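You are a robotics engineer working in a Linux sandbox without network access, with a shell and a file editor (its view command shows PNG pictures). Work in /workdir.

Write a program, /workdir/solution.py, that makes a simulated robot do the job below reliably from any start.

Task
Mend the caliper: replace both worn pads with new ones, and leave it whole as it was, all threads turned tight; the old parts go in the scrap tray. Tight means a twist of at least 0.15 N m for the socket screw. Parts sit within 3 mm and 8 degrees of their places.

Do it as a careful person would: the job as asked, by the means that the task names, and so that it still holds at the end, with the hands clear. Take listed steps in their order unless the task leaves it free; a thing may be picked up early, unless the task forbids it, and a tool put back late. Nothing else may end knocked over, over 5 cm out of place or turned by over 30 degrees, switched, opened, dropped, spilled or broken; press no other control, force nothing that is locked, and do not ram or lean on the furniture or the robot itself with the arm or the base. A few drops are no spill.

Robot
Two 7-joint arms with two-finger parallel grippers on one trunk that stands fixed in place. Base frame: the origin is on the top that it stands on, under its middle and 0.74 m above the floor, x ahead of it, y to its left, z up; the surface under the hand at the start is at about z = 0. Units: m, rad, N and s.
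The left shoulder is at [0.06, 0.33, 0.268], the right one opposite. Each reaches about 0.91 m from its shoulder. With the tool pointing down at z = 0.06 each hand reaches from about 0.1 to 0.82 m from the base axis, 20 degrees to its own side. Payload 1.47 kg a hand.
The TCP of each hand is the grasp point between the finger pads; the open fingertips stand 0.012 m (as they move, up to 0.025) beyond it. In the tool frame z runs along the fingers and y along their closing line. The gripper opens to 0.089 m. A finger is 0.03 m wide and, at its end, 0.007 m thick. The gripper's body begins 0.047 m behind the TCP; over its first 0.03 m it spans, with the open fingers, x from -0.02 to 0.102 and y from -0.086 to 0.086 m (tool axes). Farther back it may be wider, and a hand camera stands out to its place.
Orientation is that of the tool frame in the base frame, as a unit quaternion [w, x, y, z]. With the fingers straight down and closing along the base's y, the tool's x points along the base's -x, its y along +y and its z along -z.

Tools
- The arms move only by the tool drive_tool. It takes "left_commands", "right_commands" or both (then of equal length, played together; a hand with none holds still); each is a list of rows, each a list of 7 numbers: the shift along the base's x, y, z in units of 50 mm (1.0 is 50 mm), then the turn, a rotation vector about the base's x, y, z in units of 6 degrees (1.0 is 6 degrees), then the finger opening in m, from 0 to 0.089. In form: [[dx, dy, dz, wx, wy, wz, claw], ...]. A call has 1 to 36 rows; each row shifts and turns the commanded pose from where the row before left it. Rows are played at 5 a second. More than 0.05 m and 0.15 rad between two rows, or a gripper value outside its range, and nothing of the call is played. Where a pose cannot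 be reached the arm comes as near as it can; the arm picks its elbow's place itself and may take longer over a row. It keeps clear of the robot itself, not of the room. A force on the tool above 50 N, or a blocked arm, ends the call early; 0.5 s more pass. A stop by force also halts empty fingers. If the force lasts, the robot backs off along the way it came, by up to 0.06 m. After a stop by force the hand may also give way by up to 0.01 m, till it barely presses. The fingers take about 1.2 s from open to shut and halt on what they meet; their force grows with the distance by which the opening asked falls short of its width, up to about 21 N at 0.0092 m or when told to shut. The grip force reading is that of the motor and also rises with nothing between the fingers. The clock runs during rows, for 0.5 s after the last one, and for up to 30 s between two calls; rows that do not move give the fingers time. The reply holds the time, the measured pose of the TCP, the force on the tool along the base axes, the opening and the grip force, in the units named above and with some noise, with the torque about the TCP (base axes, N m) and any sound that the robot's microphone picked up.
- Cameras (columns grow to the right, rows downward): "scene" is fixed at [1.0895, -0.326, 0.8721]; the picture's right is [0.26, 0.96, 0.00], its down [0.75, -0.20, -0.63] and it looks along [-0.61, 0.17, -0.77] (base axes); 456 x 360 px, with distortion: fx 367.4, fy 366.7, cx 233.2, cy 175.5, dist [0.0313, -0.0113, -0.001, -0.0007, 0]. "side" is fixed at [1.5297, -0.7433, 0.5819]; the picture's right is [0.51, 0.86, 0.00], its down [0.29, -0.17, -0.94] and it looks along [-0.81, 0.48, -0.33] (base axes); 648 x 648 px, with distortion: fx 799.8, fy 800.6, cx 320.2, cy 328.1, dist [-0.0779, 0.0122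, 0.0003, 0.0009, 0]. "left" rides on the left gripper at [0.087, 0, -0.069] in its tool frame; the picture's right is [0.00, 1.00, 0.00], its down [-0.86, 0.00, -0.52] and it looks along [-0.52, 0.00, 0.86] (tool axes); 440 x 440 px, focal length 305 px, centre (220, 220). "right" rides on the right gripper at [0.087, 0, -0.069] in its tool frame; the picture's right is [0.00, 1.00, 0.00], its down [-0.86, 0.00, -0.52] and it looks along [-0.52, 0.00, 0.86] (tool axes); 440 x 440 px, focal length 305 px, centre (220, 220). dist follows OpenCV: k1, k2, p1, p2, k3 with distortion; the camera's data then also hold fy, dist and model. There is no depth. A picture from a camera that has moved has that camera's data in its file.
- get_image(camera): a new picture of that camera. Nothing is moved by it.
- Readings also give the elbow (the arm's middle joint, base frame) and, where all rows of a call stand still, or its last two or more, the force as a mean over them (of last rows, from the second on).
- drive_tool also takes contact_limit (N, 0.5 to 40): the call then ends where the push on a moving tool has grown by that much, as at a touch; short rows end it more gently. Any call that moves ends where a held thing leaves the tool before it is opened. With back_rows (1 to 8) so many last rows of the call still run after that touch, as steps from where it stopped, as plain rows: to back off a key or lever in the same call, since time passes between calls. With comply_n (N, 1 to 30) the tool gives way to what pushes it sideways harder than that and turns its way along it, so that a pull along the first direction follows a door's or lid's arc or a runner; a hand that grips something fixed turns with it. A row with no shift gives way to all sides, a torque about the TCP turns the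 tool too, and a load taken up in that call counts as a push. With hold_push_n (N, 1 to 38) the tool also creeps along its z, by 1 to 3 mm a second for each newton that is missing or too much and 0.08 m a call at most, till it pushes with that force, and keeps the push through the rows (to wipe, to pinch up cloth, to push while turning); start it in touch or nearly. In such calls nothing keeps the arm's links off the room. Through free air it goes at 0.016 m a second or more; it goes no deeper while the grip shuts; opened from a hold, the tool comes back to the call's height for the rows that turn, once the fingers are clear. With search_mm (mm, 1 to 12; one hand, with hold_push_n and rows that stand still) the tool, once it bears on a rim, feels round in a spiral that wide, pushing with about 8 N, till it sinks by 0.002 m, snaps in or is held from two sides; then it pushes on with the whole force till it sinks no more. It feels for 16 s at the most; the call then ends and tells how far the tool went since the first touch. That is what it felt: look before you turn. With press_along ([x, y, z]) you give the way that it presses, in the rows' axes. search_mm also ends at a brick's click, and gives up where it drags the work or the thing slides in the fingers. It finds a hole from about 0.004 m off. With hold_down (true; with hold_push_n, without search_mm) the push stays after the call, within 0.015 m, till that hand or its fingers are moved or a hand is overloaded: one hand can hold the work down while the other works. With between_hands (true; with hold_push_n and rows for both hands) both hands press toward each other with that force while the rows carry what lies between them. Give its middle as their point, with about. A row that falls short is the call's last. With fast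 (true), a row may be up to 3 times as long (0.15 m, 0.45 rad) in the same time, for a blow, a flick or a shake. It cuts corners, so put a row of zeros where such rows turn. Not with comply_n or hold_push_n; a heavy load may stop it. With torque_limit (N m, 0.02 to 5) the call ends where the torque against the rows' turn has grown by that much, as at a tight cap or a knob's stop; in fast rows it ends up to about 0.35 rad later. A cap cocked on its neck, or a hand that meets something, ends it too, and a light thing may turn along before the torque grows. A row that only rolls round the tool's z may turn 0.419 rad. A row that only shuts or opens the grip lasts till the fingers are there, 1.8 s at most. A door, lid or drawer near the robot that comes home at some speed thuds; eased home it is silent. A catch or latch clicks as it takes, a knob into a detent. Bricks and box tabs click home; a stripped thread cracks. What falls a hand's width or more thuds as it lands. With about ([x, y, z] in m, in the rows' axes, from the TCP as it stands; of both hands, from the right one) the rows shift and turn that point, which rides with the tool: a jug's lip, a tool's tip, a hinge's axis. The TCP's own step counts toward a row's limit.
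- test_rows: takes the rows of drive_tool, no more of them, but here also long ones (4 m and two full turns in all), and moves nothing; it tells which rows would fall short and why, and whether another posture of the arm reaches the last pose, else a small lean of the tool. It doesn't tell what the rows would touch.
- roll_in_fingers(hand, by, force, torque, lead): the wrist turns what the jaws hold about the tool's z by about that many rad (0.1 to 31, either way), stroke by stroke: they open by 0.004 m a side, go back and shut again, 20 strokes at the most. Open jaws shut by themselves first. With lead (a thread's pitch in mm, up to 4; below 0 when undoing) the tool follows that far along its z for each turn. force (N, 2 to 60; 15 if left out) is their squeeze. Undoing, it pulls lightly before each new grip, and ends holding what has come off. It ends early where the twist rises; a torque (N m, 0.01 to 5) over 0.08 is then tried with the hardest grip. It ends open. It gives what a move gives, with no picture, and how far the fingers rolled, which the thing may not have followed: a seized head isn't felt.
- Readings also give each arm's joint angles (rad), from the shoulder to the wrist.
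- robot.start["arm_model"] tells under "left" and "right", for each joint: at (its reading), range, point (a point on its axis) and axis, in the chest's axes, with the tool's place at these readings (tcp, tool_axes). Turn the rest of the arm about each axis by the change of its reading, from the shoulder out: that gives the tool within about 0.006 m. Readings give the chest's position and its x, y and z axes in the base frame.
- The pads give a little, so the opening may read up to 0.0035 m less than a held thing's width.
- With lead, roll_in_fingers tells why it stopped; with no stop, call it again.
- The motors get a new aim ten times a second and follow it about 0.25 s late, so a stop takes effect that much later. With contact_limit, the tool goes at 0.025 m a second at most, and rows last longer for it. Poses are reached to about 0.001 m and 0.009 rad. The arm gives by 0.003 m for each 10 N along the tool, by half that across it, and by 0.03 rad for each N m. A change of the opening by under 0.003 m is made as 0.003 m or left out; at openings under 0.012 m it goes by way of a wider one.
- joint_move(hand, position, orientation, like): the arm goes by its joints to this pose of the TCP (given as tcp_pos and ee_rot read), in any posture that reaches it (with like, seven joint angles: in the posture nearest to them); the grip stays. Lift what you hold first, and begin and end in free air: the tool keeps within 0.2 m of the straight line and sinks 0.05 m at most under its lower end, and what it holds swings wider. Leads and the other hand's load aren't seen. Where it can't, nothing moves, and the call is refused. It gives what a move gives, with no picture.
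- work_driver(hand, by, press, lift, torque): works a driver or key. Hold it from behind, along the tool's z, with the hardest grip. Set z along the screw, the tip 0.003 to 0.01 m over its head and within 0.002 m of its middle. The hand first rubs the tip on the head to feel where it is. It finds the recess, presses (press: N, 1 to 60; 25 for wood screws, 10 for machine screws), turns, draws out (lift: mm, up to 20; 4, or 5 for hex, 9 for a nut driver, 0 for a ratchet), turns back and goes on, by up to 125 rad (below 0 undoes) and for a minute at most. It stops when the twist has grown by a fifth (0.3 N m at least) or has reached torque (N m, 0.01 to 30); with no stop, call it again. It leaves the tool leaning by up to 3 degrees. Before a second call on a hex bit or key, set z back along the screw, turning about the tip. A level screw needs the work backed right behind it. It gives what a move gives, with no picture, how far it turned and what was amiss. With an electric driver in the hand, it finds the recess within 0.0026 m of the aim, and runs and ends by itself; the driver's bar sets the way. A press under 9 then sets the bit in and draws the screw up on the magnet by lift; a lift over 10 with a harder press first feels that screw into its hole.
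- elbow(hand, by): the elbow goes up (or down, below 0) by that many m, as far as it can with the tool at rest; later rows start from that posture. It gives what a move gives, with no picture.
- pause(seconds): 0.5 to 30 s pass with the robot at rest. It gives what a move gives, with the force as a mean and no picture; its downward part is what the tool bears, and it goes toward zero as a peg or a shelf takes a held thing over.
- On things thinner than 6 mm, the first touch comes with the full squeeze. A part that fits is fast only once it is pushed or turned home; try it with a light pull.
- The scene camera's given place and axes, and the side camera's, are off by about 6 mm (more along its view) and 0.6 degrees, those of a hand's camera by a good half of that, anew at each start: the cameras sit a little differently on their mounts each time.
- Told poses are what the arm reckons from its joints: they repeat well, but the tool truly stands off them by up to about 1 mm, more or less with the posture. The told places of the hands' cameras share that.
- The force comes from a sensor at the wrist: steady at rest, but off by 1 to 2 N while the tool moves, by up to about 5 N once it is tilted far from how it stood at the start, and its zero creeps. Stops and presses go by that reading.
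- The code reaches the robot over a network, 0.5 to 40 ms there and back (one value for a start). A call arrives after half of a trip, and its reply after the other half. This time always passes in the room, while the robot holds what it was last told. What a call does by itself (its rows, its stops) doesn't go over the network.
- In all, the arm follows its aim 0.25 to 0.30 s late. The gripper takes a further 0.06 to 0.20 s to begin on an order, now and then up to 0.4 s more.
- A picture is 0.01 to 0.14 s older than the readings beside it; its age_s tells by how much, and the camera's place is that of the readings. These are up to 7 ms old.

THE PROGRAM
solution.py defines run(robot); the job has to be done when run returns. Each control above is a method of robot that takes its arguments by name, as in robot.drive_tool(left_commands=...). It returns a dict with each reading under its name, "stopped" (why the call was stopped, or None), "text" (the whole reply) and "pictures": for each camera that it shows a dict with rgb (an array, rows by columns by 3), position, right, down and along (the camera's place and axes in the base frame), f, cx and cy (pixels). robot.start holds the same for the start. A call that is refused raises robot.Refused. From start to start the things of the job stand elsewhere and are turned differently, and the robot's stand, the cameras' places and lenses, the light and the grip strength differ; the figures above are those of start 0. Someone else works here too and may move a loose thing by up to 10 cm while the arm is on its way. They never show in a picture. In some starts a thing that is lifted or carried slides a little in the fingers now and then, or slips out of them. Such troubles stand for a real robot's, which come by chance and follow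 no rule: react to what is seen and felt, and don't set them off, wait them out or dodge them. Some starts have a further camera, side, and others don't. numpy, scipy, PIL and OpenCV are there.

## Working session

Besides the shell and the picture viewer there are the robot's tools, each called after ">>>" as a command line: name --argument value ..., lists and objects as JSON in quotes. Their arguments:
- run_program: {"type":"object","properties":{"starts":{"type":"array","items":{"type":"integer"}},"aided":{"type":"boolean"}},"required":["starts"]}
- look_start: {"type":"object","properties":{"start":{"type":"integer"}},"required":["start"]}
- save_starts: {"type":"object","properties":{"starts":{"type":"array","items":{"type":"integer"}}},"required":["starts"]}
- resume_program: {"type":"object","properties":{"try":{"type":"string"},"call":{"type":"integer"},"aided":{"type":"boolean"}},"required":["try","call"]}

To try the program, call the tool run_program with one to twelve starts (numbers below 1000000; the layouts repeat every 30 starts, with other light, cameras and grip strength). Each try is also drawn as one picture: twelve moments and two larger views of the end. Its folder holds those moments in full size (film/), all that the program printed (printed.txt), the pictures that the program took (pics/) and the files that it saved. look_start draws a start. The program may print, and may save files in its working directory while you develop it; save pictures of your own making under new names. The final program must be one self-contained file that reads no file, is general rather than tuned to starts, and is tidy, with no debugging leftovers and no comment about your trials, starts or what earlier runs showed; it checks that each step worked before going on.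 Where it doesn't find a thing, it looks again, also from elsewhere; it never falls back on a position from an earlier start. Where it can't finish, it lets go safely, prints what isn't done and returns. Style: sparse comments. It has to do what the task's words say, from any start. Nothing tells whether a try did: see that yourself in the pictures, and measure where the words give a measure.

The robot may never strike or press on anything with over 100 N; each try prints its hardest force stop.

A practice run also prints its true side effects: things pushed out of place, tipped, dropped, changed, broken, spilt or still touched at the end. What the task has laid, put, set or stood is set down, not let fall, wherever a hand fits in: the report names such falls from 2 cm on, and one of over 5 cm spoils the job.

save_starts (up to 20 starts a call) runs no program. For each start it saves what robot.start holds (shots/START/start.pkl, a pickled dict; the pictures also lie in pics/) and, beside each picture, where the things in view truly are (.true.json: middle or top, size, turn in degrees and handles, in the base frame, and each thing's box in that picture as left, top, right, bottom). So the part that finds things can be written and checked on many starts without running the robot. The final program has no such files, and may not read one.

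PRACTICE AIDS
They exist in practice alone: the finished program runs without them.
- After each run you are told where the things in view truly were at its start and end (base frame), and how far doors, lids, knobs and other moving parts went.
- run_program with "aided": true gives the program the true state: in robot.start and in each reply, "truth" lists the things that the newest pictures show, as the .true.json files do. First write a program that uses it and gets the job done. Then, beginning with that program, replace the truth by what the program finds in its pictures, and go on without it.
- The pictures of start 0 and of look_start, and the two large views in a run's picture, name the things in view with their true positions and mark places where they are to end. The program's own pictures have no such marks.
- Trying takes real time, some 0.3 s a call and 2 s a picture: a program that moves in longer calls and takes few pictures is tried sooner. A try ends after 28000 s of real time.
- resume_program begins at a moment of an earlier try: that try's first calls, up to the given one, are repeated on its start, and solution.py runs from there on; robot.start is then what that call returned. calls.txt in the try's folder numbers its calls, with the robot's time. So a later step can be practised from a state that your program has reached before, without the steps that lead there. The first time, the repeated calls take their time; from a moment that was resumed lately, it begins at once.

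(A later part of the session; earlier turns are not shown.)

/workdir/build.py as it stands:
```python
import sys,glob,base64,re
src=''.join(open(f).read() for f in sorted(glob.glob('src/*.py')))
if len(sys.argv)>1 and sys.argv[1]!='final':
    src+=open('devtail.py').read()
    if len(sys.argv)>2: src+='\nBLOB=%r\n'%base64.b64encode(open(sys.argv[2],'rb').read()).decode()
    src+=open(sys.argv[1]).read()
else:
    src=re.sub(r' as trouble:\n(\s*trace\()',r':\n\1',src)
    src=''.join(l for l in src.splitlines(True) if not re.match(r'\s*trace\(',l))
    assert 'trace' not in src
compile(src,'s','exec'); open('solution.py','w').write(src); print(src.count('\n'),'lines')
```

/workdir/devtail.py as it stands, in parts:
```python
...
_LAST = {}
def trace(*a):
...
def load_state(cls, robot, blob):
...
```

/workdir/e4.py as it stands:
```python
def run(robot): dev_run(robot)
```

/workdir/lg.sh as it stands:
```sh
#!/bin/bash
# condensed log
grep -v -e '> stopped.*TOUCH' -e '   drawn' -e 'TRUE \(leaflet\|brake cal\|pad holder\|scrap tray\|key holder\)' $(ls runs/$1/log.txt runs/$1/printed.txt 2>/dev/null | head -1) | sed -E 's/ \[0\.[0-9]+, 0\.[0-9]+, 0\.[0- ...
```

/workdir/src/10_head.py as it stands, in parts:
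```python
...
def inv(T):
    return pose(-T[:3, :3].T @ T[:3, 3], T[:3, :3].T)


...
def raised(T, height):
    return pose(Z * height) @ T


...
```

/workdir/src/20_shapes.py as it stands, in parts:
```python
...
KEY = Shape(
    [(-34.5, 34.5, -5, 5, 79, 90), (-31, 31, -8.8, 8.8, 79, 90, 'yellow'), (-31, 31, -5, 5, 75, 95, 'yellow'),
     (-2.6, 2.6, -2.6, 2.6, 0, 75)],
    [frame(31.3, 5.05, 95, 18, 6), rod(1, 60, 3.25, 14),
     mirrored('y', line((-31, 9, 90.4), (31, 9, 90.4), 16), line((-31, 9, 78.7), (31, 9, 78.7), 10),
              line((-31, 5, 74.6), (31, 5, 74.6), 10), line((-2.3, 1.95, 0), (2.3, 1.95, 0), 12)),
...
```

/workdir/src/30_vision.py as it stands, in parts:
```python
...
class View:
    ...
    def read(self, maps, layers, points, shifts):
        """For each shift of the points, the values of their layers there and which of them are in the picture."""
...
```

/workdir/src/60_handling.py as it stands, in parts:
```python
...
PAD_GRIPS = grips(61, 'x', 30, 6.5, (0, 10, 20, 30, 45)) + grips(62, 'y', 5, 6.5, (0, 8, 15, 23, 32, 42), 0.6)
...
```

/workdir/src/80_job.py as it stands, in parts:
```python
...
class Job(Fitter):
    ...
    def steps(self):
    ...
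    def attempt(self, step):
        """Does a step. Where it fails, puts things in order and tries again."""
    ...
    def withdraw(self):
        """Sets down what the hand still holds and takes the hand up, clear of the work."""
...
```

```bash
cd /workdir && cat devtail.py; cat > e14.py <<'E'
def run(robot):
    job, tag = load_state(Job, robot, BLOB); arm = job.arm; _LAST['n'] = 198
    arm.aim = arm.pose; arm.claw = 0.027
    try:
        job.attempt(job.take_key); trace('HAVE KEY')
        job.attempt(partial(job.return_key, True)); trace('DONE')
    finally: flush()
E
```

```text
# ---- development only
import pickle, base64, traceback, time as _time
np.set_printoptions(precision=4, suppress=True, linewidth=200)
_LAST = {}
def trace(*a):
    out = []
    for x in a:
        if isinstance(x, np.ndarray) and x.shape == (6,): x = np.round(x * 1000, 1)
        if isinstance(x, (float, np.floating)): x = round(float(x), 4)
        if isinstance(x, str) and x.startswith('stopped in row'): x = x[:70].replace('the force on the tool changed by as m', 'TOUCH')
        out.append(x)
    head = '[%d %.0fs]' % (_LAST.get('n', 0), _LAST.get('t', 0))
    with open('log.txt', 'a') as f: print(head, *out, file=f)
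    if str(a[0]) in ('TROUBLE', 'FORCED DROP') and _LAST.get('said') != str(out):
        _LAST['said'] = str(out); print(head, *out)
class Spy:
    def __init__(s, robot, extra=None):
        s._r = robot; s.Refused = robot.Refused; s.start = dict(extra or {}); s.start.update(robot.start)
        if extra: s.start['pictures'] = extra['pictures']
    def __getattr__(s, k):
        f = getattr(s._r, k)
        def g(**kw):
            r = f(**kw); _LAST['n'] = _LAST.get('n', 0) + 1; _LAST['t'] = r.get('t', _LAST.get('t', 0))
            for t in (r.get('truth') or []) if k == 'get_image' else []:
                if 'centre' in t:
                    key = (t['name'], tuple(t['centre']), t.get('yaw'))
                    if key not in _LAST.setdefault('seen', set()):
                        _LAST['seen'].add(key); _LAST['n'] > 16 and trace('     TRUE', t['name'], t['centre'], t.get('yaw'), t.get('size'))
            ex = [l for l in r['text'].split('\n') if l and not l.startswith(('left_', 'right_', 'chest', 't:', 'stops so far', 'hardest press', 'left joints', 'right joints'))]
            hp = [l for l in r['text'].split('\n') if l.startswith('hardest press')]
            if hp and hp != _LAST.get('hp'): _LAST['hp'] = hp; trace('TROUBLE', 'ARM PRESS', hp[0])
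            if ex and k != 'get_image': trace('  <%s>' % k, ' | '.join(ex)[:330].replace('the force on the tool changed by as much as was asked; the commanded pose now lies on the row\'s line, as far along as the tool got', 'TOUCH'))
            return r
        return g
SHAPES = {k: v for k, v in globals().items() if isinstance(v, Shape)}
def save_state(job, tag):
    name = lambda s: next(k for k, v in SHAPES.items() if v is s)
    st = dict(n=_LAST['n'], side=job.arm.side, mount=job.arm.mount, home=job.arm.home, claw=job.arm.claw, aim=job.arm.aim,
              things=[(t.name, name(t.shape), t.pose, t.base and t.base.name) for t in job.things.values()],
              seats={t.name: [(b.name, T) for b, T in t.seats] for t in job.things.values()}, lost=[t.name for t in job.things.values() if t.lost], held=job.held and job.held.name, hold=job.hold, grasp=tuple(getattr(job, 'grasp', ()) or ()), tag=tag,
              start={k: (v if k != 'pictures' else dict.fromkeys(v)) for k, v in job.robot.start.items() if k in ('arm_model', 'pictures')})
    pickle.dump(st, open('state_%03d.pkl' % _LAST['n'], 'wb')); trace('STATE', tag)
def load_state(cls, robot, blob):
    st = pickle.loads(base64.b64decode(blob)); _LAST['n'] = st['n']
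    job = cls(Spy(robot, st['start'])); job.arm = a = [a for a in job.arms if a.side == st['side']][0]
    a.mount, a.home, a.claw, a.aim = st['mount'], st['home'], st['claw'], st['aim']
    for n, s, T, b in st['things']: job.add(n, SHAPES[s], T)
    for n, s, T, b in st['things']: job.things[n].base = b and job.things[b]
    job.held, job.hold = st['held'] and job.things[st['held']], st['hold']
    for t in job.things.values():
        t.seats = [(job.things[b], T) for b, T in st['seats'][t.name]] if 'seats' in st else [(t.base, inv(t.base.pose) @ t.pose)] if t.base else []
    for n in st.get('lost', ()): job.things[n].lost = True
    if len(st['grasp']) == 5: job.grasp = Grip(*st['grasp'])
    return job, st['tag']

def dev_run(robot, stop=99):
    if 'BLOB' in globals():
        job, tag = load_state(Job, robot, BLOB); first = 0 if isinstance(tag, str) else tag
    else:
        job = Job(Spy(robot)); job.attempt(job.prepare); first = 0; save_state(job, 0)
        for t in job.things.values(): trace(t.name, t.pose[:3, 3], np.degrees(yaw_of(t.pose)))
    try:
        for k, (name, step) in list(enumerate(job.steps()))[first:stop]:
            trace('=====', k, name); _LAST['step'] = k; job.attempt(step); save_state(job, k + 1)
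        job.withdraw(); print('ALL DONE')
    except Exception:
        trace(traceback.format_exc()); print(traceback.format_exc()[-300:]); job.arm.view(); job.fixed_views()
```

```bash
cd /workdir && python3 - <<'E'
import base64
b=lambda f: base64.b64encode(open(f,'rb').read()).decode()
open('e14.py','w').write('''
BLOBS={224:%r,239:%r,245:%r}
def run(robot):
    t = robot.start['t']; which = 224 if t < 600 else 245 if t < 975 else 239
    job, tag = load_state(Job, robot, BLOBS[which]); arm = job.arm; _LAST['n'] = {224:198,239:506,245:475}[which]
    arm.aim = arm.pose; arm.claw = 0.027 if which == 224 else 0
    print(which, t, arm.opening)
    if which == 245:
        p = job.things['worn pad 2']; p.lost = p.fell = True; p.base = None; p.pose = arm.pose @ inv(PAD_GRIPS[0].tool)
        job.attempt(job.recover); job.attempt(job.steps()[tag][1])
    else:
        if which == 239:
            p = job.things['key']; p.lost = p.fell = True; p.base = None; p.pose = raised(p.pose, 0.045)
            job.attempt(job.recover)
        job.attempt(job.take_key); trace('HAVE KEY')
        job.attempt(partial(job.return_key, True))
    job.withdraw(); print('DONE')
'''%(b('runs/071_start224/state_021.pkl'),b('runs/071_start239/state_496.pkl'),b('runs/071_start245/state_466.pkl')))
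E
python3 build.py e14.py
```

```text
2091 lines
```

>>> resume_program --try "071_start224" --call 198

```text
start 224: the program ran to its end; ended at 495 s after 62 calls; force stops 0; side effects: none; picture: runs/072_start224/film.png
truly, at the start (base frame, m): new brake pad middle [0.748, -0.471, 0.04], turned 83.0 degrees; pad spring middle [0.724, -0.2, 0.099], turned 90.0 degrees; new brake pad middle [0.699, -0.465, 0.04], turned 83.0 degrees; pad spring middle [0.676, -0.2, 0.099], turned 90.0 degrees; retaining bar middle [0.7, -0.2, 0.119], turned 90.0 degrees; socket screw middle [0.758, -0.2, 0.114], turned 90.0 degrees; socket screw middle [0.642, -0.2, 0.114], turned 90.0 degrees; worn pad middle [0.722, -0.2, 0.072], turned 90.0 degrees; worn pad middle [0.678, -0.2, 0.072], turned -90.0 degrees; scrap tray top [0.673, 0.07, 0.004], turned 83.0 degrees; leaflet middle [0.42, -0.195, 0.133], turned 90.0 degrees; hex key middle [0.582, -0.505, 0.054], turned -166.0 degrees; scrap tray middle [0.673, 0.07, 0.015], turned 83.0 degrees; key holder middle [0.573, -0.471, 0.018], turned 104.0 degrees; brake caliper middle [0.7, -0.2, 0.072], turned 90.0 degrees
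truly, at the end (base frame, m): new brake pad middle [0.748, -0.471, 0.04], turned 83.0 degrees; pad spring middle [0.724, -0.2, 0.099], turned 90.0 degrees; new brake pad middle [0.699, -0.465, 0.04], turned 83.0 degrees; pad spring middle [0.676, -0.2, 0.099], turned 90.0 degrees; retaining bar middle [0.7, -0.2, 0.119], turned 90.0 degrees; socket screw middle [0.758, -0.2, 0.122], turned 0.0 degrees; socket screw middle [0.642, -0.2, 0.114], turned 90.0 degrees; worn pad middle [0.722, -0.2, 0.072], turned 90.0 degrees; worn pad middle [0.678, -0.2, 0.072], turned -90.0 degrees; scrap tray top [0.673, 0.07, 0.004], turned 83.0 degrees; hex key middle [0.574, -0.506, 0.054], turned -170.0 degrees; key holder middle [0.566, -0.472, 0.018], turned 99.0 degrees; pad holder middle [0.725, -0.468, 0.013], turned 83.0 degrees; brake caliper middle [0.7, -0.2, 0.072], turned 90.0 degrees; leaflet middle [0.42, -0.195, 0.133], turned 90.0 degrees
224 391.4 0.0269
[203 400s] TROUBLE the key is not in its place
DONE
```

>>> resume_program --try "071_start239" --call 506

```text
start 239: the program ran to its end; ended at 1109 s after 50 calls; force stops 0; side effects: none; picture: runs/073_start239/film.png
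truly, at the start (base frame, m): new brake pad middle [0.7, -0.548, 0.04], turned 53.0 degrees; pad spring middle [0.724, -0.2, 0.099], turned 90.0 degrees; new brake pad middle [0.661, -0.519, 0.04], turned 53.0 degrees; pad spring middle [0.676, -0.2, 0.099], turned 90.0 degrees; retaining bar middle [0.7, -0.2, 0.119], turned 90.0 degrees; socket screw middle [0.758, -0.2, 0.114], turned 90.0 degrees; socket screw middle [0.642, -0.2, 0.114], turned 90.0 degrees; worn pad middle [0.722, -0.2, 0.072], turned 90.0 degrees; worn pad middle [0.678, -0.2, 0.072], turned -90.0 degrees; scrap tray top [0.675, 0.083, 0.004], turned 96.0 degrees; leaflet middle [0.424, -0.192, 0.133], turned 86.0 degrees; hex key middle [0.47, -0.541, 0.054], turned 177.0 degrees; key holder middle [0.472, -0.506, 0.018], turned 87.0 degrees; scrap tray middle [0.675, 0.083, 0.015], turned 96.0 degrees; brake caliper middle [0.7, -0.2, 0.072], turned 90.0 degrees; pad holder middle [0.682, -0.535, 0.013], turned 53.0 degrees
truly, at the end (base frame, m): new brake pad middle [0.719, -0.199, 0.072], turned 90.0 degrees; pad spring middle [0.723, -0.2, 0.099], turned 90.0 degrees; new brake pad middle [0.681, -0.2, 0.072], turned -90.0 degrees; pad spring middle [0.676, -0.199, 0.099], turned 90.0 degrees; retaining bar middle [0.7, -0.201, 0.119], turned 90.0 degrees; socket screw middle [0.758, -0.2, 0.122], turned -41.0 degrees; socket screw middle [0.642, -0.2, 0.122], turned -169.0 degrees; worn pad middle [0.672, 0.119, 0.009], turned -175.0 degrees; worn pad middle [0.678, 0.053, 0.009], turned 5.0 degrees; scrap tray top [0.675, 0.083, 0.004], turned 96.0 degrees; hex key middle [0.465, -0.533, 0.054], turned 176.0 degrees; key holder middle [0.469, -0.499, 0.018], turned 85.0 degrees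; pad holder middle [0.681, -0.534, 0.013], turned 53.0 degrees; leaflet middle [0.424, -0.192, 0.133], turned 86.0 degrees; brake caliper middle [0.7, -0.2, 0.072], turned 90.0 degrees
239 1011.8 0.0
DONE
```

>>> resume_program --try "071_start245" --call 475

```text
start 245: the program ran to its end; ended at 1143 s after 101 calls; force stops 0; side effects: none; picture: runs/074_start245/film.png
truly, at the start (base frame, m): new brake pad middle [0.722, -0.304, 0.04], turned 147.0 degrees; pad spring middle [0.583, -0.124, 0.099], turned 135.0 degrees; new brake pad middle [0.695, -0.345, 0.04], turned 147.0 degrees; pad spring middle [0.549, -0.158, 0.099], turned 135.0 degrees; retaining bar middle [0.566, -0.141, 0.119], turned 135.0 degrees; socket screw middle [0.607, -0.1, 0.114], turned 135.0 degrees; socket screw middle [0.525, -0.182, 0.114], turned 135.0 degrees; worn pad middle [0.582, -0.125, 0.072], turned 135.0 degrees; worn pad middle [0.55, -0.157, 0.072], turned -45.0 degrees; scrap tray top [0.25, 0.083, 0.004], turned 106.0 degrees; leaflet middle [0.387, -0.485, 0.133], turned 146.0 degrees; scrap tray middle [0.25, 0.083, 0.015], turned 106.0 degrees; brake caliper middle [0.566, -0.141, 0.072], turned 135.0 degrees
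truly, at the end (base frame, m): new brake pad middle [0.722, -0.304, 0.04], turned 147.0 degrees; pad spring middle [0.406, -0.202, 0.009], turned 135.0 degrees; new brake pad middle [0.695, -0.345, 0.04], turned 147.0 degrees; pad spring middle [0.506, -0.301, 0.009], turned 135.0 degrees; retaining bar middle [0.406, -0.021, 0.01], turned 136.0 degrees; socket screw middle [0.447, 0.019, 0.014], turned 167.0 degrees; socket screw middle [0.368, -0.063, 0.014], turned 104.0 degrees; worn pad middle [0.279, 0.091, 0.009], turned -74.0 degrees; worn pad middle [0.206, 0.07, 0.009], turned 106.0 degrees; scrap tray top [0.25, 0.083, 0.004], turned 106.0 degrees; scrap tray middle [0.25, 0.083, 0.015], turned 106.0 degrees; brake caliper middle [0.566, -0.141, 0.072], turned 135.0 degrees
245 935.4 0.0
DONE
```

```bash
cd /workdir && cp -r src src_v12 && python3 build.py e4.py
```

```text
2075 lines
```

>>> run_program --starts '[254,269,275,284,299,233,234,235,236,237,238,240]'

```text
start 254: the program ran to its end; ended at 1987 s after 1015 calls; force stops 0; side effects: none; picture: runs/075_start254/film.png
truly, at the start (base frame, m): new brake pad middle [0.748, -0.471, 0.04], turned 83.0 degrees; pad spring middle [0.724, -0.2, 0.099], turned 90.0 degrees; new brake pad middle [0.699, -0.465, 0.04], turned 83.0 degrees; pad spring middle [0.676, -0.2, 0.099], turned 90.0 degrees; retaining bar middle [0.7, -0.2, 0.119], turned 90.0 degrees; socket screw middle [0.758, -0.2, 0.114], turned 90.0 degrees; socket screw middle [0.642, -0.2, 0.114], turned 90.0 degrees; worn pad middle [0.722, -0.2, 0.072], turned 90.0 degrees; worn pad middle [0.678, -0.2, 0.072], turned -90.0 degrees; scrap tray top [0.673, 0.07, 0.004], turned 83.0 degrees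; leaflet middle [0.42, -0.195, 0.133], turned 90.0 degrees; hex key middle [0.582, -0.506, 0.054], turned -166.0 degrees; key holder middle [0.573, -0.472, 0.018], turned 104.0 degrees; scrap tray middle [0.673, 0.07, 0.015], turned 83.0 degrees; brake caliper middle [0.7, -0.2, 0.072], turned 90.0 degrees
truly, at the end (base frame, m): new brake pad middle [0.719, -0.2, 0.072], turned 90.0 degrees; pad spring middle [0.723, -0.2, 0.099], turned 90.0 degrees; new brake pad middle [0.681, -0.2, 0.072], turned -90.0 degrees; pad spring middle [0.677, -0.201, 0.099], turned 90.0 degrees; retaining bar middle [0.7, -0.201, 0.119], turned 90.0 degrees; socket screw middle [0.758, -0.2, 0.114], turned -67.0 degrees; socket screw middle [0.642, -0.2, 0.114], turned -178.0 degrees; worn pad middle [0.678, 0.109, 0.009], turned 174.0 degrees; worn pad middle [0.67, 0.043, 0.009], turned -7.0 degrees; scrap tray top [0.673, 0.07, 0.004], turned 83.0 degrees; hex key middle [0.578, -0.505, 0.054], turned -168.0 degrees; key holder middle [0.569, -0.471, 0.018], turned 101.0 degrees; pad holder middle [0.723, -0.468, 0.013], turned 83.0 degrees; leaflet middle [0.424, -0.206, 0.133], turned 91.0 degrees; brake caliper middle [0.7, -0.2, 0.072], turned 90.0 degrees
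[543 1060s] TROUBLE the new pad 2 does not go into its place
[586 1115s] TROUBLE the spring 1 has slipped out of the fingers
[651 1228s] TROUBLE ARM PRESS hardest press of base, trunk or arm so far: 59 N
[652 1229s] TROUBLE there is no room to set the spring 1 down
ALL DONE

start 269: the program ran to its end; ended at 1562 s after 705 calls; force stops 0; side effects: none; picture: runs/075_start269/film.png
truly, at the start (base frame, m): new brake pad middle [0.7, -0.548, 0.04], turned 53.0 degrees; pad spring middle [0.724, -0.2, 0.099], turned 90.0 degrees; new brake pad middle [0.661, -0.519, 0.04], turned 53.0 degrees; pad spring middle [0.676, -0.2, 0.099], turned 90.0 degrees; retaining bar middle [0.7, -0.2, 0.119], turned 90.0 degrees; socket screw middle [0.758, -0.2, 0.114], turned 90.0 degrees; socket screw middle [0.642, -0.2, 0.114], turned 90.0 degrees; worn pad middle [0.722, -0.2, 0.072], turned 90.0 degrees; worn pad middle [0.678, -0.2, 0.072], turned -90.0 degrees; scrap tray top [0.675, 0.083, 0.004], turned 96.0 degrees; leaflet middle [0.424, -0.192, 0.133], turned 86.0 degrees; scrap tray middle [0.675, 0.083, 0.015], turned 96.0 degrees; brake caliper middle [0.7, -0.2, 0.072], turned 90.0 degrees; hex key middle [0.47, -0.541, 0.054], turned 177.0 degrees
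truly, at the end (base frame, m): new brake pad middle [0.719, -0.2, 0.072], turned 90.0 degrees; pad spring middle [0.724, -0.201, 0.099], turned 90.0 degrees; new brake pad middle [0.681, -0.2, 0.072], turned -90.0 degrees; pad spring middle [0.677, -0.2, 0.099], turned 90.0 degrees; retaining bar middle [0.7, -0.2, 0.119], turned 90.0 degrees; socket screw middle [0.758, -0.2, 0.114], turned -78.0 degrees; socket screw middle [0.642, -0.2, 0.114], turned 144.0 degrees; worn pad middle [0.672, 0.122, 0.009], turned -174.0 degrees; worn pad middle [0.679, 0.056, 0.009], turned 7.0 degrees; scrap tray top [0.675, 0.083, 0.004], turned 96.0 degrees; hex key middle [0.469, -0.543, 0.054], turned 178.0 degrees; key holder middle [0.472, -0.506, 0.018], turned 87.0 degrees; pad holder middle [0.681, -0.534, 0.013], turned 53.0 degrees; leaflet middle [0.424, -0.192, 0.133], turned 86.0 degrees; brake caliper middle [0.7, -0.2, 0.072], turned 90.0 degrees
ALL DONE

start 275: the program ran to its end; ended at 1546 s after 709 calls; force stops 0; side effects: none; picture: runs/075_start275/film.png
truly, at the start (base frame, m): new brake pad middle [0.722, -0.304, 0.04], turned 147.0 degrees; pad spring middle [0.583, -0.124, 0.099], turned 135.0 degrees; new brake pad middle [0.695, -0.345, 0.04], turned 147.0 degrees; pad spring middle [0.549, -0.158, 0.099], turned 135.0 degrees; retaining bar middle [0.566, -0.141, 0.119], turned 135.0 degrees; socket screw middle [0.607, -0.1, 0.114], turned 135.0 degrees; socket screw middle [0.525, -0.182, 0.114], turned 135.0 degrees; worn pad middle [0.582, -0.125, 0.072], turned 135.0 degrees; worn pad middle [0.55, -0.157, 0.072], turned -45.0 degrees; scrap tray top [0.25, 0.083, 0.004], turned 106.0 degrees; scrap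 tray middle [0.25, 0.083, 0.015], turned 106.0 degrees; brake caliper middle [0.566, -0.141, 0.072], turned 135.0 degrees; leaflet middle [0.387, -0.485, 0.133], turned 146.0 degrees
truly, at the end (base frame, m): new brake pad middle [0.579, -0.127, 0.072], turned 135.0 degrees; pad spring middle [0.582, -0.124, 0.099], turned 135.0 degrees; new brake pad middle [0.553, -0.155, 0.072], turned -45.0 degrees; pad spring middle [0.55, -0.159, 0.099], turned 136.0 degrees; retaining bar middle [0.566, -0.141, 0.119], turned 135.0 degrees; socket screw middle [0.606, -0.1, 0.114], turned -51.0 degrees; socket screw middle [0.525, -0.182, 0.114], turned -61.0 degrees; worn pad middle [0.28, 0.091, 0.009], turned -74.0 degrees; worn pad middle [0.209, 0.07, 0.009], turned 105.0 degrees; scrap tray top [0.25, 0.083, 0.004], turned 106.0 degrees; hex key middle [0.754, -0.516, 0.054], turned -129.0 degrees; key holder middle [0.726, -0.493, 0.018], turned 141.0 degrees; pad holder middle [0.709, -0.324, 0.013], turned 147.0 degrees; leaflet middle [0.387, -0.485, 0.133], turned 146.0 degrees
[279 692s] TROUBLE the bar does not come free
[320 753s] TROUBLE there is no room to set the spring 1 down as it is held
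ALL DONE

start 284: the program ran to its end; ended at 1851 s after 874 calls; force stops 0; side effects: none; picture: runs/075_start284/film.png
truly, at the start (base frame, m): new brake pad middle [0.748, -0.471, 0.04], turned 83.0 degrees; pad spring middle [0.724, -0.2, 0.099], turned 90.0 degrees; new brake pad middle [0.699, -0.465, 0.04], turned 83.0 degrees; pad spring middle [0.676, -0.2, 0.099], turned 90.0 degrees; retaining bar middle [0.7, -0.2, 0.119], turned 90.0 degrees; socket screw middle [0.758, -0.2, 0.114], turned 90.0 degrees; socket screw middle [0.642, -0.2, 0.114], turned 90.0 degrees; worn pad middle [0.722, -0.2, 0.072], turned 90.0 degrees; worn pad middle [0.678, -0.2, 0.072], turned -90.0 degrees; scrap tray top [0.673, 0.07, 0.004], turned 83.0 degrees; leaflet middle [0.42, -0.195, 0.133], turned 90.0 degrees; scrap tray middle [0.673, 0.07, 0.015], turned 83.0 degrees; hex key middle [0.582, -0.506, 0.054], turned -166.0 degrees; key holder middle [0.573, -0.472, 0.018], turned 104.0 degrees
truly, at the end (base frame, m): new brake pad middle [0.719, -0.2, 0.072], turned 90.0 degrees; pad spring middle [0.724, -0.2, 0.099], turned 89.0 degrees; new brake pad middle [0.681, -0.201, 0.072], turned -90.0 degrees; pad spring middle [0.677, -0.201, 0.099], turned 90.0 degrees; retaining bar middle [0.701, -0.2, 0.119], turned 90.0 degrees; socket screw middle [0.758, -0.2, 0.114], turned 53.0 degrees; socket screw middle [0.642, -0.2, 0.114], turned -38.0 degrees; worn pad middle [0.679, 0.11, 0.009], turned 173.0 degrees; worn pad middle [0.671, 0.044, 0.009], turned -7.0 degrees; scrap tray top [0.673, 0.07, 0.004], turned 83.0 degrees; hex key middle [0.58, -0.5, 0.054], turned -167.0 degrees; key holder middle [0.571, -0.468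, 0.018], turned 103.0 degrees; pad holder middle [0.724, -0.468, 0.013], turned 83.0 degrees; brake caliper middle [0.7, -0.2, 0.072], turned 90.0 degrees; leaflet middle [0.42, -0.195, 0.133], turned 90.0 degrees
ALL DONE

start 299: the program ran to its end; ended at 966 s after 492 calls; force stops 0; side effects: cal clip is still touched; picture: runs/075_start299/film.png
truly, at the start (base frame, m): new brake pad middle [0.7, -0.548, 0.04], turned 53.0 degrees; pad spring middle [0.724, -0.2, 0.099], turned 90.0 degrees; new brake pad middle [0.661, -0.519, 0.04], turned 53.0 degrees; pad spring middle [0.676, -0.2, 0.099], turned 90.0 degrees; retaining bar middle [0.7, -0.2, 0.119], turned 90.0 degrees; socket screw middle [0.758, -0.2, 0.114], turned 90.0 degrees; socket screw middle [0.642, -0.2, 0.114], turned 90.0 degrees; worn pad middle [0.722, -0.2, 0.072], turned 90.0 degrees; worn pad middle [0.678, -0.2, 0.072], turned -90.0 degrees; scrap tray top [0.675, 0.083, 0.004], turned 96.0 degrees; hex key middle [0.471, -0.54, 0.054], turned 177.0 degrees; leaflet middle [0.424, -0.192, 0.133], turned 86.0 degrees; key holder middle [0.472, -0.506, 0.018], turned 87.0 degrees; brake caliper middle [0.7, -0.2, 0.072], turned 90.0 degrees; pad holder middle [0.682, -0.534, 0.013], turned 53.0 degrees
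truly, at the end (base frame, m): new brake pad middle [0.719, -0.2, 0.072], turned 90.0 degrees; pad spring middle [0.724, -0.2, 0.099], turned 90.0 degrees; new brake pad middle [0.681, -0.2, 0.072], turned -90.0 degrees; pad spring middle [0.694, -0.389, 0.187], turned 94.0 degrees; retaining bar middle [0.62, -0.419, 0.01], turned 120.0 degrees; socket screw middle [0.67, -0.39, 0.014], turned -9.0 degrees; socket screw middle [0.569, -0.448, 0.014], turned -136.0 degrees; worn pad middle [0.672, 0.121, 0.009], turned -175.0 degrees; worn pad middle [0.678, 0.055, 0.009], turned 4.0 degrees; scrap tray top [0.675, 0.083, 0.004], turned 96.0 degrees; brake caliper middle [0.7, -0.2, 0.072], turned 90.0 degrees; pad holder middle [0.681, -0.534, 0.013], turned 53.0 degrees; hex key middle [0.47, -0.542, 0.054], turned 177.0 degrees; key holder middle [0.471, -0.505, 0.018], turned 86.0 degrees; leaflet middle [0.424, -0.192, 0.133], turned 86.0 degrees
[277 624s] TROUBLE the bar has slipped out of the fingers
[461 915s] TROUBLE the spring 2 has slipped out of the fingers
[487 958s] TROUBLE there is no room to set the spring 2 down
art)
    ~~~~~~~~~~~~^^^^^^
  File "solution.py", line 1600, in restore
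    self.bring_home(part)
    ~~~~~~~~~~~~~~~^^^^^^
  File "solution.py", line 1457, in bring_home
    raise Trouble(f'there is no room to set the {part.name} down')
<run_path>.Trouble: there is no room to set the spring 2 down

start 233: the program ran to its end; ended at 1021 s after 548 calls; force stops 0; side effects: none; picture: runs/075_start233/film.png
truly, at the start (base frame, m): new brake pad middle [0.731, -0.348, 0.04], turned 121.0 degrees; pad spring middle [0.583, -0.124, 0.099], turned 135.0 degrees; new brake pad middle [0.689, -0.373, 0.04], turned 121.0 degrees; pad spring middle [0.549, -0.158, 0.099], turned 135.0 degrees; retaining bar middle [0.566, -0.141, 0.119], turned 135.0 degrees; socket screw middle [0.607, -0.1, 0.114], turned 135.0 degrees; socket screw middle [0.525, -0.182, 0.114], turned 135.0 degrees; worn pad middle [0.582, -0.125, 0.072], turned 135.0 degrees; worn pad middle [0.55, -0.157, 0.072], turned -45.0 degrees; scrap tray top [0.297, -0.034, 0.004], turned 141.0 degrees; leaflet middle [0.352, -0.435, 0.133], turned 131.0 degrees; hex key middle [0.645, -0.453, 0.054], turned -136.0 degrees; key holder middle [0.621, -0.428, 0.018], turned 134.0 degrees; brake caliper middle [0.566, -0.141, 0.072], turned 135.0 degrees; scrap tray middle [0.297, -0.034, 0.015], turned 141.0 degrees; pad holder middle [0.712, -0.36, 0.013], turned 121.0 degrees
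truly, at the end (base frame, m): new brake pad middle [0.58, -0.128, 0.072], turned 135.0 degrees; pad spring middle [0.583, -0.124, 0.099], turned 135.0 degrees; new brake pad middle [0.552, -0.155, 0.072], turned -45.0 degrees; pad spring middle [0.549, -0.158, 0.099], turned 135.0 degrees; retaining bar middle [0.566, -0.141, 0.119], turned 135.0 degrees; socket screw middle [0.607, -0.1, 0.114], turned -86.0 degrees; socket screw middle [0.524, -0.182, 0.114], turned -33.0 degrees; worn pad middle [0.326, -0.057, 0.009], turned 50.0 degrees; worn pad middle [0.266, -0.01, 0.009], turned 51.0 degrees; scrap tray top [0.297, -0.034, 0.004], turned 141.0 degrees; hex key middle [0.645, -0.453, 0.054], turned -137.0 degrees; key holder middle [0.621, -0.428, 0.018], turned 133.0 degrees; pad holder middle [0.712, -0.36, 0.013], turned 121.0 degrees; leaflet middle [0.352, -0.435, 0.133], turned 131.0 degrees; brake caliper middle [0.566, -0.141, 0.072], turned 135.0 degrees
ALL DONE

start 234: the program ran to its end; ended at 1805 s after 966 calls; force stops 0; side effects: none; picture: runs/075_start234/film.png
truly, at the start (base frame, m): new brake pad middle [0.397, 0.652, 0.04], turned -105.0 degrees; pad spring middle [0.266, 0.441, 0.099], turned -135.0 degrees; new brake pad middle [0.444, 0.64, 0.04], turned -105.0 degrees; pad spring middle [0.3, 0.407, 0.099], turned -135.0 degrees; retaining bar middle [0.283, 0.424, 0.119], turned -135.0 degrees; socket screw middle [0.242, 0.465, 0.114], turned -135.0 degrees; socket screw middle [0.324, 0.383, 0.114], turned -135.0 degrees; worn pad middle [0.267, 0.44, 0.072], turned -135.0 degrees; worn pad middle [0.299, 0.408, 0.072], turned 45.0 degrees; scrap tray top [0.202, 0.195, 0.004], turned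 -116.0 degrees; leaflet middle [0.517, 0.128, 0.133], turned -144.0 degrees; scrap tray middle [0.202, 0.195, 0.015], turned -116.0 degrees
truly, at the end (base frame, m): new brake pad middle [0.27, 0.438, 0.072], turned -135.0 degrees; pad spring middle [0.267, 0.442, 0.099], turned -135.0 degrees; new brake pad middle [0.296, 0.411, 0.072], turned 45.0 degrees; pad spring middle [0.3, 0.408, 0.099], turned -135.0 degrees; retaining bar middle [0.283, 0.425, 0.119], turned -135.0 degrees; socket screw middle [0.242, 0.465, 0.114], turned 171.0 degrees; socket screw middle [0.324, 0.383, 0.114], turned 54.0 degrees; worn pad middle [0.186, 0.16, 0.009], turned -23.0 degrees; worn pad middle [0.22, 0.229, 0.009], turned 156.0 degrees; scrap tray top [0.202, 0.195, 0.004], turned -116.0 degrees; hex key middle [0.651, 0.476, 0.054], turned 109.0 degrees; key holder middle [0.619, 0.466, 0.018], turned -161.0 degrees; pad holder middle [0.418, 0.647, 0.013], turned -105.0 degrees; leaflet middle [0.517, 0.128, 0.133], turned -144.0 degrees; brake caliper middle [0.283, 0.424, 0.072], turned -135.0 degrees
[157 328s] TROUBLE the key has slipped out of the fingers
[477 873s] TROUBLE the spring 1 has slipped out of the fingers
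[571 1041s] TROUBLE the spring 1 is not where it was
ALL DONE

start 235: the program ran to its end; ended at 1027 s after 534 calls; force stops 0; side effects: none; picture: runs/075_start235/film.png
truly, at the start (base frame, m): new brake pad middle [0.798, -0.311, 0.04], turned 112.0 degrees; pad spring middle [0.512, -0.124, 0.099], turned 135.0 degrees; new brake pad middle [0.753, -0.329, 0.04], turned 112.0 degrees; pad spring middle [0.478, -0.158, 0.099], turned 135.0 degrees; retaining bar middle [0.495, -0.141, 0.119], turned 135.0 degrees; socket screw middle [0.536, -0.1, 0.114], turned 135.0 degrees; socket screw middle [0.454, -0.182, 0.114], turned 135.0 degrees; worn pad middle [0.511, -0.126, 0.072], turned 135.0 degrees; worn pad middle [0.479, -0.157, 0.072], turned -45.0 degrees; scrap tray top [0.266, 0.02, 0.004], turned 109.0 degrees; leaflet middle [0.342, -0.447, 0.133], turned 133.0 degrees; brake caliper middle [0.495, -0.141, 0.072], turned 135.0 degrees; scrap tray middle [0.266, 0.02, 0.015], turned 109.0 degrees
truly, at the end (base frame, m): new brake pad middle [0.509, -0.128, 0.072], turned 135.0 degrees; pad spring middle [0.512, -0.125, 0.099], turned 134.0 degrees; new brake pad middle [0.481, -0.155, 0.072], turned -45.0 degrees; pad spring middle [0.478, -0.157, 0.099], turned 135.0 degrees; retaining bar middle [0.495, -0.141, 0.119], turned 135.0 degrees; socket screw middle [0.536, -0.1, 0.114], turned 33.0 degrees; socket screw middle [0.454, -0.182, 0.114], turned -25.0 degrees; worn pad middle [0.254, 0.054, 0.009], turned -162.0 degrees; worn pad middle [0.281, -0.022, 0.009], turned -161.0 degrees; scrap tray top [0.266, 0.02, 0.004], turned 109.0 degrees; hex key middle [0.632, -0.491, 0.054], turned -161.0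 degrees; key holder middle [0.62, -0.461, 0.018], turned 109.0 degrees; pad holder middle [0.776, -0.319, 0.013], turned 112.0 degrees; leaflet middle [0.342, -0.447, 0.133], turned 133.0 degrees; brake caliper middle [0.495, -0.141, 0.072], turned 135.0 degrees
ALL DONE

start 236: the program ran to its end; ended at 979 s after 507 calls; force stops 0; side effects: none; picture: runs/075_start236/film.png
truly, at the start (base frame, m): new brake pad middle [0.5, 0.644, 0.04], turned -129.0 degrees; pad spring middle [0.266, 0.441, 0.099], turned -135.0 degrees; new brake pad middle [0.538, 0.613, 0.04], turned -129.0 degrees; pad spring middle [0.3, 0.407, 0.099], turned -135.0 degrees; retaining bar middle [0.283, 0.424, 0.119], turned -135.0 degrees; socket screw middle [0.242, 0.465, 0.114], turned -135.0 degrees; socket screw middle [0.324, 0.383, 0.114], turned -135.0 degrees; worn pad middle [0.267, 0.44, 0.072], turned -135.0 degrees; worn pad middle [0.299, 0.408, 0.072], turned 45.0 degrees; scrap tray top [0.202, 0.121, 0.004], turned -139.0 degrees; leaflet middle [0.594, 0.218, 0.133], turned -149.0 degrees; scrap tray middle [0.202, 0.121, 0.015], turned -139.0 degrees; brake caliper middle [0.283, 0.424, 0.072], turned -135.0 degrees
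truly, at the end (base frame, m): new brake pad middle [0.296, 0.411, 0.072], turned 45.0 degrees; pad spring middle [0.267, 0.441, 0.099], turned -135.0 degrees; new brake pad middle [0.27, 0.438, 0.072], turned -135.0 degrees; pad spring middle [0.3, 0.407, 0.099], turned -135.0 degrees; retaining bar middle [0.284, 0.424, 0.119], turned -135.0 degrees; socket screw middle [0.242, 0.465, 0.114], turned 54.0 degrees; socket screw middle [0.324, 0.383, 0.114], turned -13.0 degrees; worn pad middle [0.166, 0.089, 0.009], turned 131.0 degrees; worn pad middle [0.227, 0.143, 0.009], turned -49.0 degrees; scrap tray top [0.202, 0.121, 0.004], turned -139.0 degrees; hex key middle [0.665, 0.567, 0.054], turned -40.0 degrees; key holder middle [0.644, 0.541, 0.018], turned -129.0 degrees; pad holder middle [0.518, 0.63, 0.013], turned -129.0 degrees; leaflet middle [0.594, 0.218, 0.133], turned -149.0 degrees; brake caliper middle [0.283, 0.424, 0.072], turned -135.0 degrees
ALL DONE

start 237: the program ran to its end; ended at 976 s after 517 calls; force stops 0; side effects: none; picture: runs/075_start237/film.png
truly, at the start (base frame, m): new brake pad middle [0.771, -0.308, 0.04], turned 161.0 degrees; pad spring middle [0.512, -0.124, 0.099], turned 135.0 degrees; new brake pad middle [0.755, -0.354, 0.04], turned 161.0 degrees; pad spring middle [0.478, -0.158, 0.099], turned 135.0 degrees; retaining bar middle [0.495, -0.141, 0.119], turned 135.0 degrees; socket screw middle [0.536, -0.1, 0.114], turned 135.0 degrees; socket screw middle [0.454, -0.182, 0.114], turned 135.0 degrees; worn pad middle [0.511, -0.125, 0.072], turned 135.0 degrees; worn pad middle [0.479, -0.157, 0.072], turned -45.0 degrees; scrap tray top [0.229, 0.006, 0.004], turned 131.0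 degrees; leaflet middle [0.333, -0.461, 0.133], turned 129.0 degrees; brake caliper middle [0.495, -0.141, 0.072], turned 135.0 degrees; scrap tray middle [0.229, 0.006, 0.015], turned 131.0 degrees; hex key middle [0.6, -0.42, 0.054], turned -128.0 degrees; key holder middle [0.573, -0.398, 0.018], turned 142.0 degrees
truly, at the end (base frame, m): new brake pad middle [0.509, -0.127, 0.072], turned 135.0 degrees; pad spring middle [0.513, -0.124, 0.099], turned 135.0 degrees; new brake pad middle [0.482, -0.155, 0.072], turned -45.0 degrees; pad spring middle [0.478, -0.158, 0.099], turned 135.0 degrees; retaining bar middle [0.496, -0.141, 0.119], turned 135.0 degrees; socket screw middle [0.536, -0.1, 0.114], turned 44.0 degrees; socket screw middle [0.454, -0.182, 0.114], turned -34.0 degrees; worn pad middle [0.253, -0.021, 0.009], turned 41.0 degrees; worn pad middle [0.202, 0.037, 0.009], turned 42.0 degrees; scrap tray top [0.229, 0.006, 0.004], turned 131.0 degrees; hex key middle [0.6, -0.421, 0.054], turned -129.0 degrees; key holder middle [0.572, -0.398, 0.018], turned 141.0 degrees; pad holder middle [0.762, -0.329, 0.013], turned 161.0 degrees; leaflet middle [0.333, -0.461, 0.133], turned 129.0 degrees; brake caliper middle [0.495, -0.141, 0.072], turned 135.0 degrees
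[241 458s] TROUBLE the arm fell short of its place
ALL DONE

start 238: the program ran to its end; ended at 1053 s after 550 calls; force stops 0; side effects: none; picture: runs/075_start238/film.png
truly, at the start (base frame, m): new brake pad middle [0.44, 0.617, 0.04], turned -146.0 degrees; pad spring middle [0.266, 0.441, 0.099], turned -135.0 degrees; new brake pad middle [0.467, 0.576, 0.04], turned -146.0 degrees; pad spring middle [0.3, 0.407, 0.099], turned -135.0 degrees; retaining bar middle [0.283, 0.424, 0.119], turned -135.0 degrees; socket screw middle [0.242, 0.465, 0.114], turned -135.0 degrees; socket screw middle [0.324, 0.383, 0.114], turned -135.0 degrees; worn pad middle [0.267, 0.44, 0.072], turned -135.0 degrees; worn pad middle [0.299, 0.408, 0.072], turned 45.0 degrees; scrap tray top [0.133, 0.141, 0.004], turned -170.0 degrees; leaflet middle [0.514, 0.123, 0.133], turned -146.0 degrees; scrap tray middle [0.133, 0.141, 0.015], turned -170.0 degrees
truly, at the end (base frame, m): 
[257 519s] TROUBLE the worn pad 2 has slipped out of the fingers
[480 912s] TROUBLE the key has slipped out of the fingers
[514 975s] TROUBLE the arm fell short of its place
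on.py", line 1171, in take
    self.travel(over(part.pose @ grip.tool, HOVER), grip.claw)
    ~~~~~~~~~~~^^^^^^^^^^^^^^^^^^^^^^^^^^^^^^^^^^^^^^^^^^^^^^^
  File "solution.py", line 871, in travel
    raise Trouble('the arm fell short of its place')
<run_path>.Trouble: the arm fell short of its place

start 240: the program ran to its end; ended at 955 s after 505 calls; force stops 0; side effects: none; picture: runs/075_start240/film.png
truly, at the start (base frame, m): new brake pad middle [0.762, -0.29, 0.04], turned 118.0 degrees; pad spring middle [0.583, -0.124, 0.099], turned 135.0 degrees; new brake pad middle [0.719, -0.313, 0.04], turned 118.0 degrees; pad spring middle [0.549, -0.158, 0.099], turned 135.0 degrees; retaining bar middle [0.566, -0.141, 0.119], turned 135.0 degrees; socket screw middle [0.607, -0.1, 0.114], turned 135.0 degrees; socket screw middle [0.525, -0.182, 0.114], turned 135.0 degrees; worn pad middle [0.582, -0.125, 0.072], turned 135.0 degrees; worn pad middle [0.55, -0.157, 0.072], turned -45.0 degrees; scrap tray top [0.272, 0.018, 0.004], turned 169.0 degrees; leaflet middle [0.364, -0.46, 0.133], turned 134.0 degrees; hex key middle [0.599, -0.461, 0.054], turned -167.0 degrees; key holder middle [0.591, -0.427, 0.018], turned 103.0 degrees; brake caliper middle [0.566, -0.141, 0.072], turned 135.0 degrees; scrap tray middle [0.272, 0.018, 0.015], turned 169.0 degrees
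truly, at the end (base frame, m): new brake pad middle [0.579, -0.127, 0.072], turned 135.0 degrees; pad spring middle [0.582, -0.124, 0.099], turned 135.0 degrees; new brake pad middle [0.552, -0.154, 0.072], turned -45.0 degrees; pad spring middle [0.548, -0.158, 0.099], turned 135.0 degrees; retaining bar middle [0.567, -0.141, 0.119], turned 135.0 degrees; socket screw middle [0.607, -0.1, 0.114], turned -32.0 degrees; socket screw middle [0.525, -0.182, 0.114], turned -35.0 degrees; worn pad middle [0.305, 0.012, 0.009], turned -101.0 degrees; worn pad middle [0.227, 0.027, 0.009], turned 79.0 degrees; scrap tray top [0.272, 0.018, 0.004], turned 169.0 degrees; hex key middle [0.598, -0.462, 0.054], turned -167.0 degrees; key holder middle [0.591, -0.427, 0.018], turned 103.0 degrees; leaflet middle [0.364, -0.46, 0.133], turned 134.0 degrees; pad holder middle [0.741, -0.301, 0.013], turned 118.0 degrees; brake caliper middle [0.566, -0.141, 0.072], turned 135.0 degrees
ALL DONE
```

```bash
cd /workdir; cat > rg.sh <<'E'
#!/bin/bash
./lg.sh $1 ${4:-230} | awk -v a=$2 -v b=$3 '{ if ($1 ~ /^\[[0-9]+$/) { n=substr($1,2)+0 } if (n>=a && n<=b) print }'
E
chmod +x rg.sh; ./rg.sh 075_start238 478 552 | grep -v '^ ' | head -70; echo; ./rg.sh 075_start237 236 246
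```

```text
[479 909s] gauge wide 0 0.5172 0.8387 [ 0.7 0.2 -6.1 1.3 -5.7 1.5]
[479 909s] gauge key 0.8387 [ 0.7 0.1 -6.1 0.8 -5.8 1.5] 0.0179
[479 909s] SLID
[479 909s] locate caliper 0.8968 [ 0.2 0.2 -0.3 0.7 -0.5 -2. ]
[479 909s] travel True 16
[480 912s] <drive_tool> heard: thud | stopped in row 9 (left hand): the held thing left the tool; the commanded pose is now the measured one
[480 912s] set_down the key has slipped out of the fingers
[480 912s] TROUBLE the key has slipped out of the fingers
[482 916s] travel False 2
[486 920s] travel False 2
[490 924s] travel False 2
[493 929s] spot key [(0.0, 0.0), (1.05, 0.47), (1.61, 0.83), (0.49, 0.3)]
[494 934s] travel False 2
[497 937s] travel False 2
[499 940s] travel False 2
[501 944s] spot key [(0.0, 0.0), (0.82, 0.31), (1.6, 0.72)]
[501 944s] hunt key 1.5988 0.725 None [0.345 0.2015 0.0479] [[0.08, -1.0, -0.0], [-1.0, -0.08, 0.0], [-0.0, 0.0, -1.0]]
[501 944s] take key 0.07 [-0. -0.81 0.59] [0.4865 0.2971 0.0153]
[502 952s] travel False 2
[506 958s] locate key 0.8926 [-0.4 0.4 -0.1 0.2 2.1 3.2]
[507 959s] <drive_tool> left hand out of reach, approached as far as the arm can: row 1 (row 1: joint 1, 6 at its end (1 is at the shoulder); short by 0.024 m and 0.0 rad)
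[508 959s] locate key 0.8658 [ 0.3 0.1 0. -2.8 -1.4 -4.3]
[509 960s] <drive_tool> left hand out of reach, approached as far as the arm can: row 2 (row 2: joint 1, 6 at its end (1 is at the shoulder); short by 0.005 m and 0.0 rad)
[510 963s] missed None 0.0055 [ -2.3 -0.7 -82.3 -1. -7.1 1. ] [0.42 1.37 0.95]
[513 966s] take key 0.07 [-0. -0.81 0.59] [0.4864 0.2971 0.0153]
[513 966s] travel False 2
[514 975s] TROUBLE the arm fell short of its place
[515 977s] take key 0.07 [ 0. -0.81 0.59] [0.4864 0.2971 0.0153]
[515 977s] travel False 2
[516 986s] <drive_tool> left hand out of reach, approached as far as the arm can: row 11 (row 11: the arm would meet the robot's body; short by 0.03 m and 0.07 rad)
[516 986s] TROUBLE the arm fell short of its place
[517 988s] take key 0.07 [ 0. -0.81 0.59] [0.4864 0.2971 0.0153]
[517 988s] travel False 2
[519 998s] locate key 0.8242 [-1.1 0.6 0. -0.4 -0.3 3.3]
[520 999s] <drive_tool> left hand out of reach, approached as far as the arm can: row 1 (row 1: joint 1, 6 at its end (1 is at the shoulder); short by 0.021 m and 0.0 rad)
[521 999s] locate key 0.8037 [ 0.1 0. 0.1 -0.2 -0.3 -1. ]
[522 1000s] <drive_tool> left hand out of reach, approached as far as the arm can: row 2 (row 2: joint 1, 6 at its end (1 is at the shoulder); short by 0.005 m and 0.0 rad)
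[523 1002s] missed None 0.0055 [ -3. -1.1 -78.3 1.4 -15.7 2.5] [0.23 1.63 1.24]
[526 1007s] take key 0.07 [ 0. -0.81 0.59] [0.5414 0.4114 0.0153]
[526 1007s] travel False 2
[527 1015s] TROUBLE the arm fell short of its place
[528 1017s] take key 0.07 [ 0. -0.81 0.59] [0.5414 0.4114 0.0153]
[528 1017s] travel False 2
[529 1026s] <drive_tool> left hand out of reach, approached as far as the arm can: row 11 (row 11: the arm would meet the robot's body; short by 0.028 m and 0.052 rad)
[529 1026s] TROUBLE the arm fell short of its place
[530 1028s] take key 0.07 [ 0. -0.81 0.59] [0.5414 0.4114 0.0153]
[530 1028s] travel False 2
[532 1037s] locate key 0.8108 [-0.2 1.1 -0.1 -0.7 2.2 4.9]
[533 1038s] <drive_tool> left hand out of reach, approached as far as the arm can: row 1 (row 1: joint 1, 6 at its end (1 is at the shoulder); short by 0.021 m and 0.0 rad)
[534 1038s] locate key 0.811 [ 0.1 -0.2 -0. 0.2 -1.9 -2.7]
[535 1039s] <drive_tool> left hand out of reach, approached as far as the arm can: row 2 (row 2: joint 1, 6 at its end (1 is at the shoulder); short by 0.004 m and 0.0 rad)
[536 1041s] missed None 0.0055 [ -2.4 -0.3 -79.1 2.7 -14.9 1.1] [0.46 1.59 1.3 ]
[539 1045s] take key 0.07 [ 0. -0.81 0.59] [0.5413 0.4115 0.0153]
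[539 1045s] travel False 2
[540 1053s] TROUBLE the arm fell short of its place
[540 1053s] Traceback (most recent call last):
<run_path>.Trouble: the arm fell short of its place


[236 446s] gripped 0.0299 [-0.2 -0. -0.2 -2.1 1.7 -3.5] [-0.08 -0.12 0.19]
[238 449s] travel True 16
[239 454s] <drive_tool> right hand out of reach, approached as far as the arm can: row 15 (row 15: the arm would meet the other arm; short by 0.013 m and 0.07 rad)
[241 458s] TROUBLE the arm fell short of its place
[242 460s] travel True 16
[245 468s] gauge worn pad 2 0.7027 [-0.1 0. 0.2 0.7 -2.5 1. ] 0.0299
[245 468s] locate tray 0.898 [-0.6 -0.5 0. -0.3 -0.1 0.7]
[246 469s] settle [-0.6114 0.2087 -0.0837]
```

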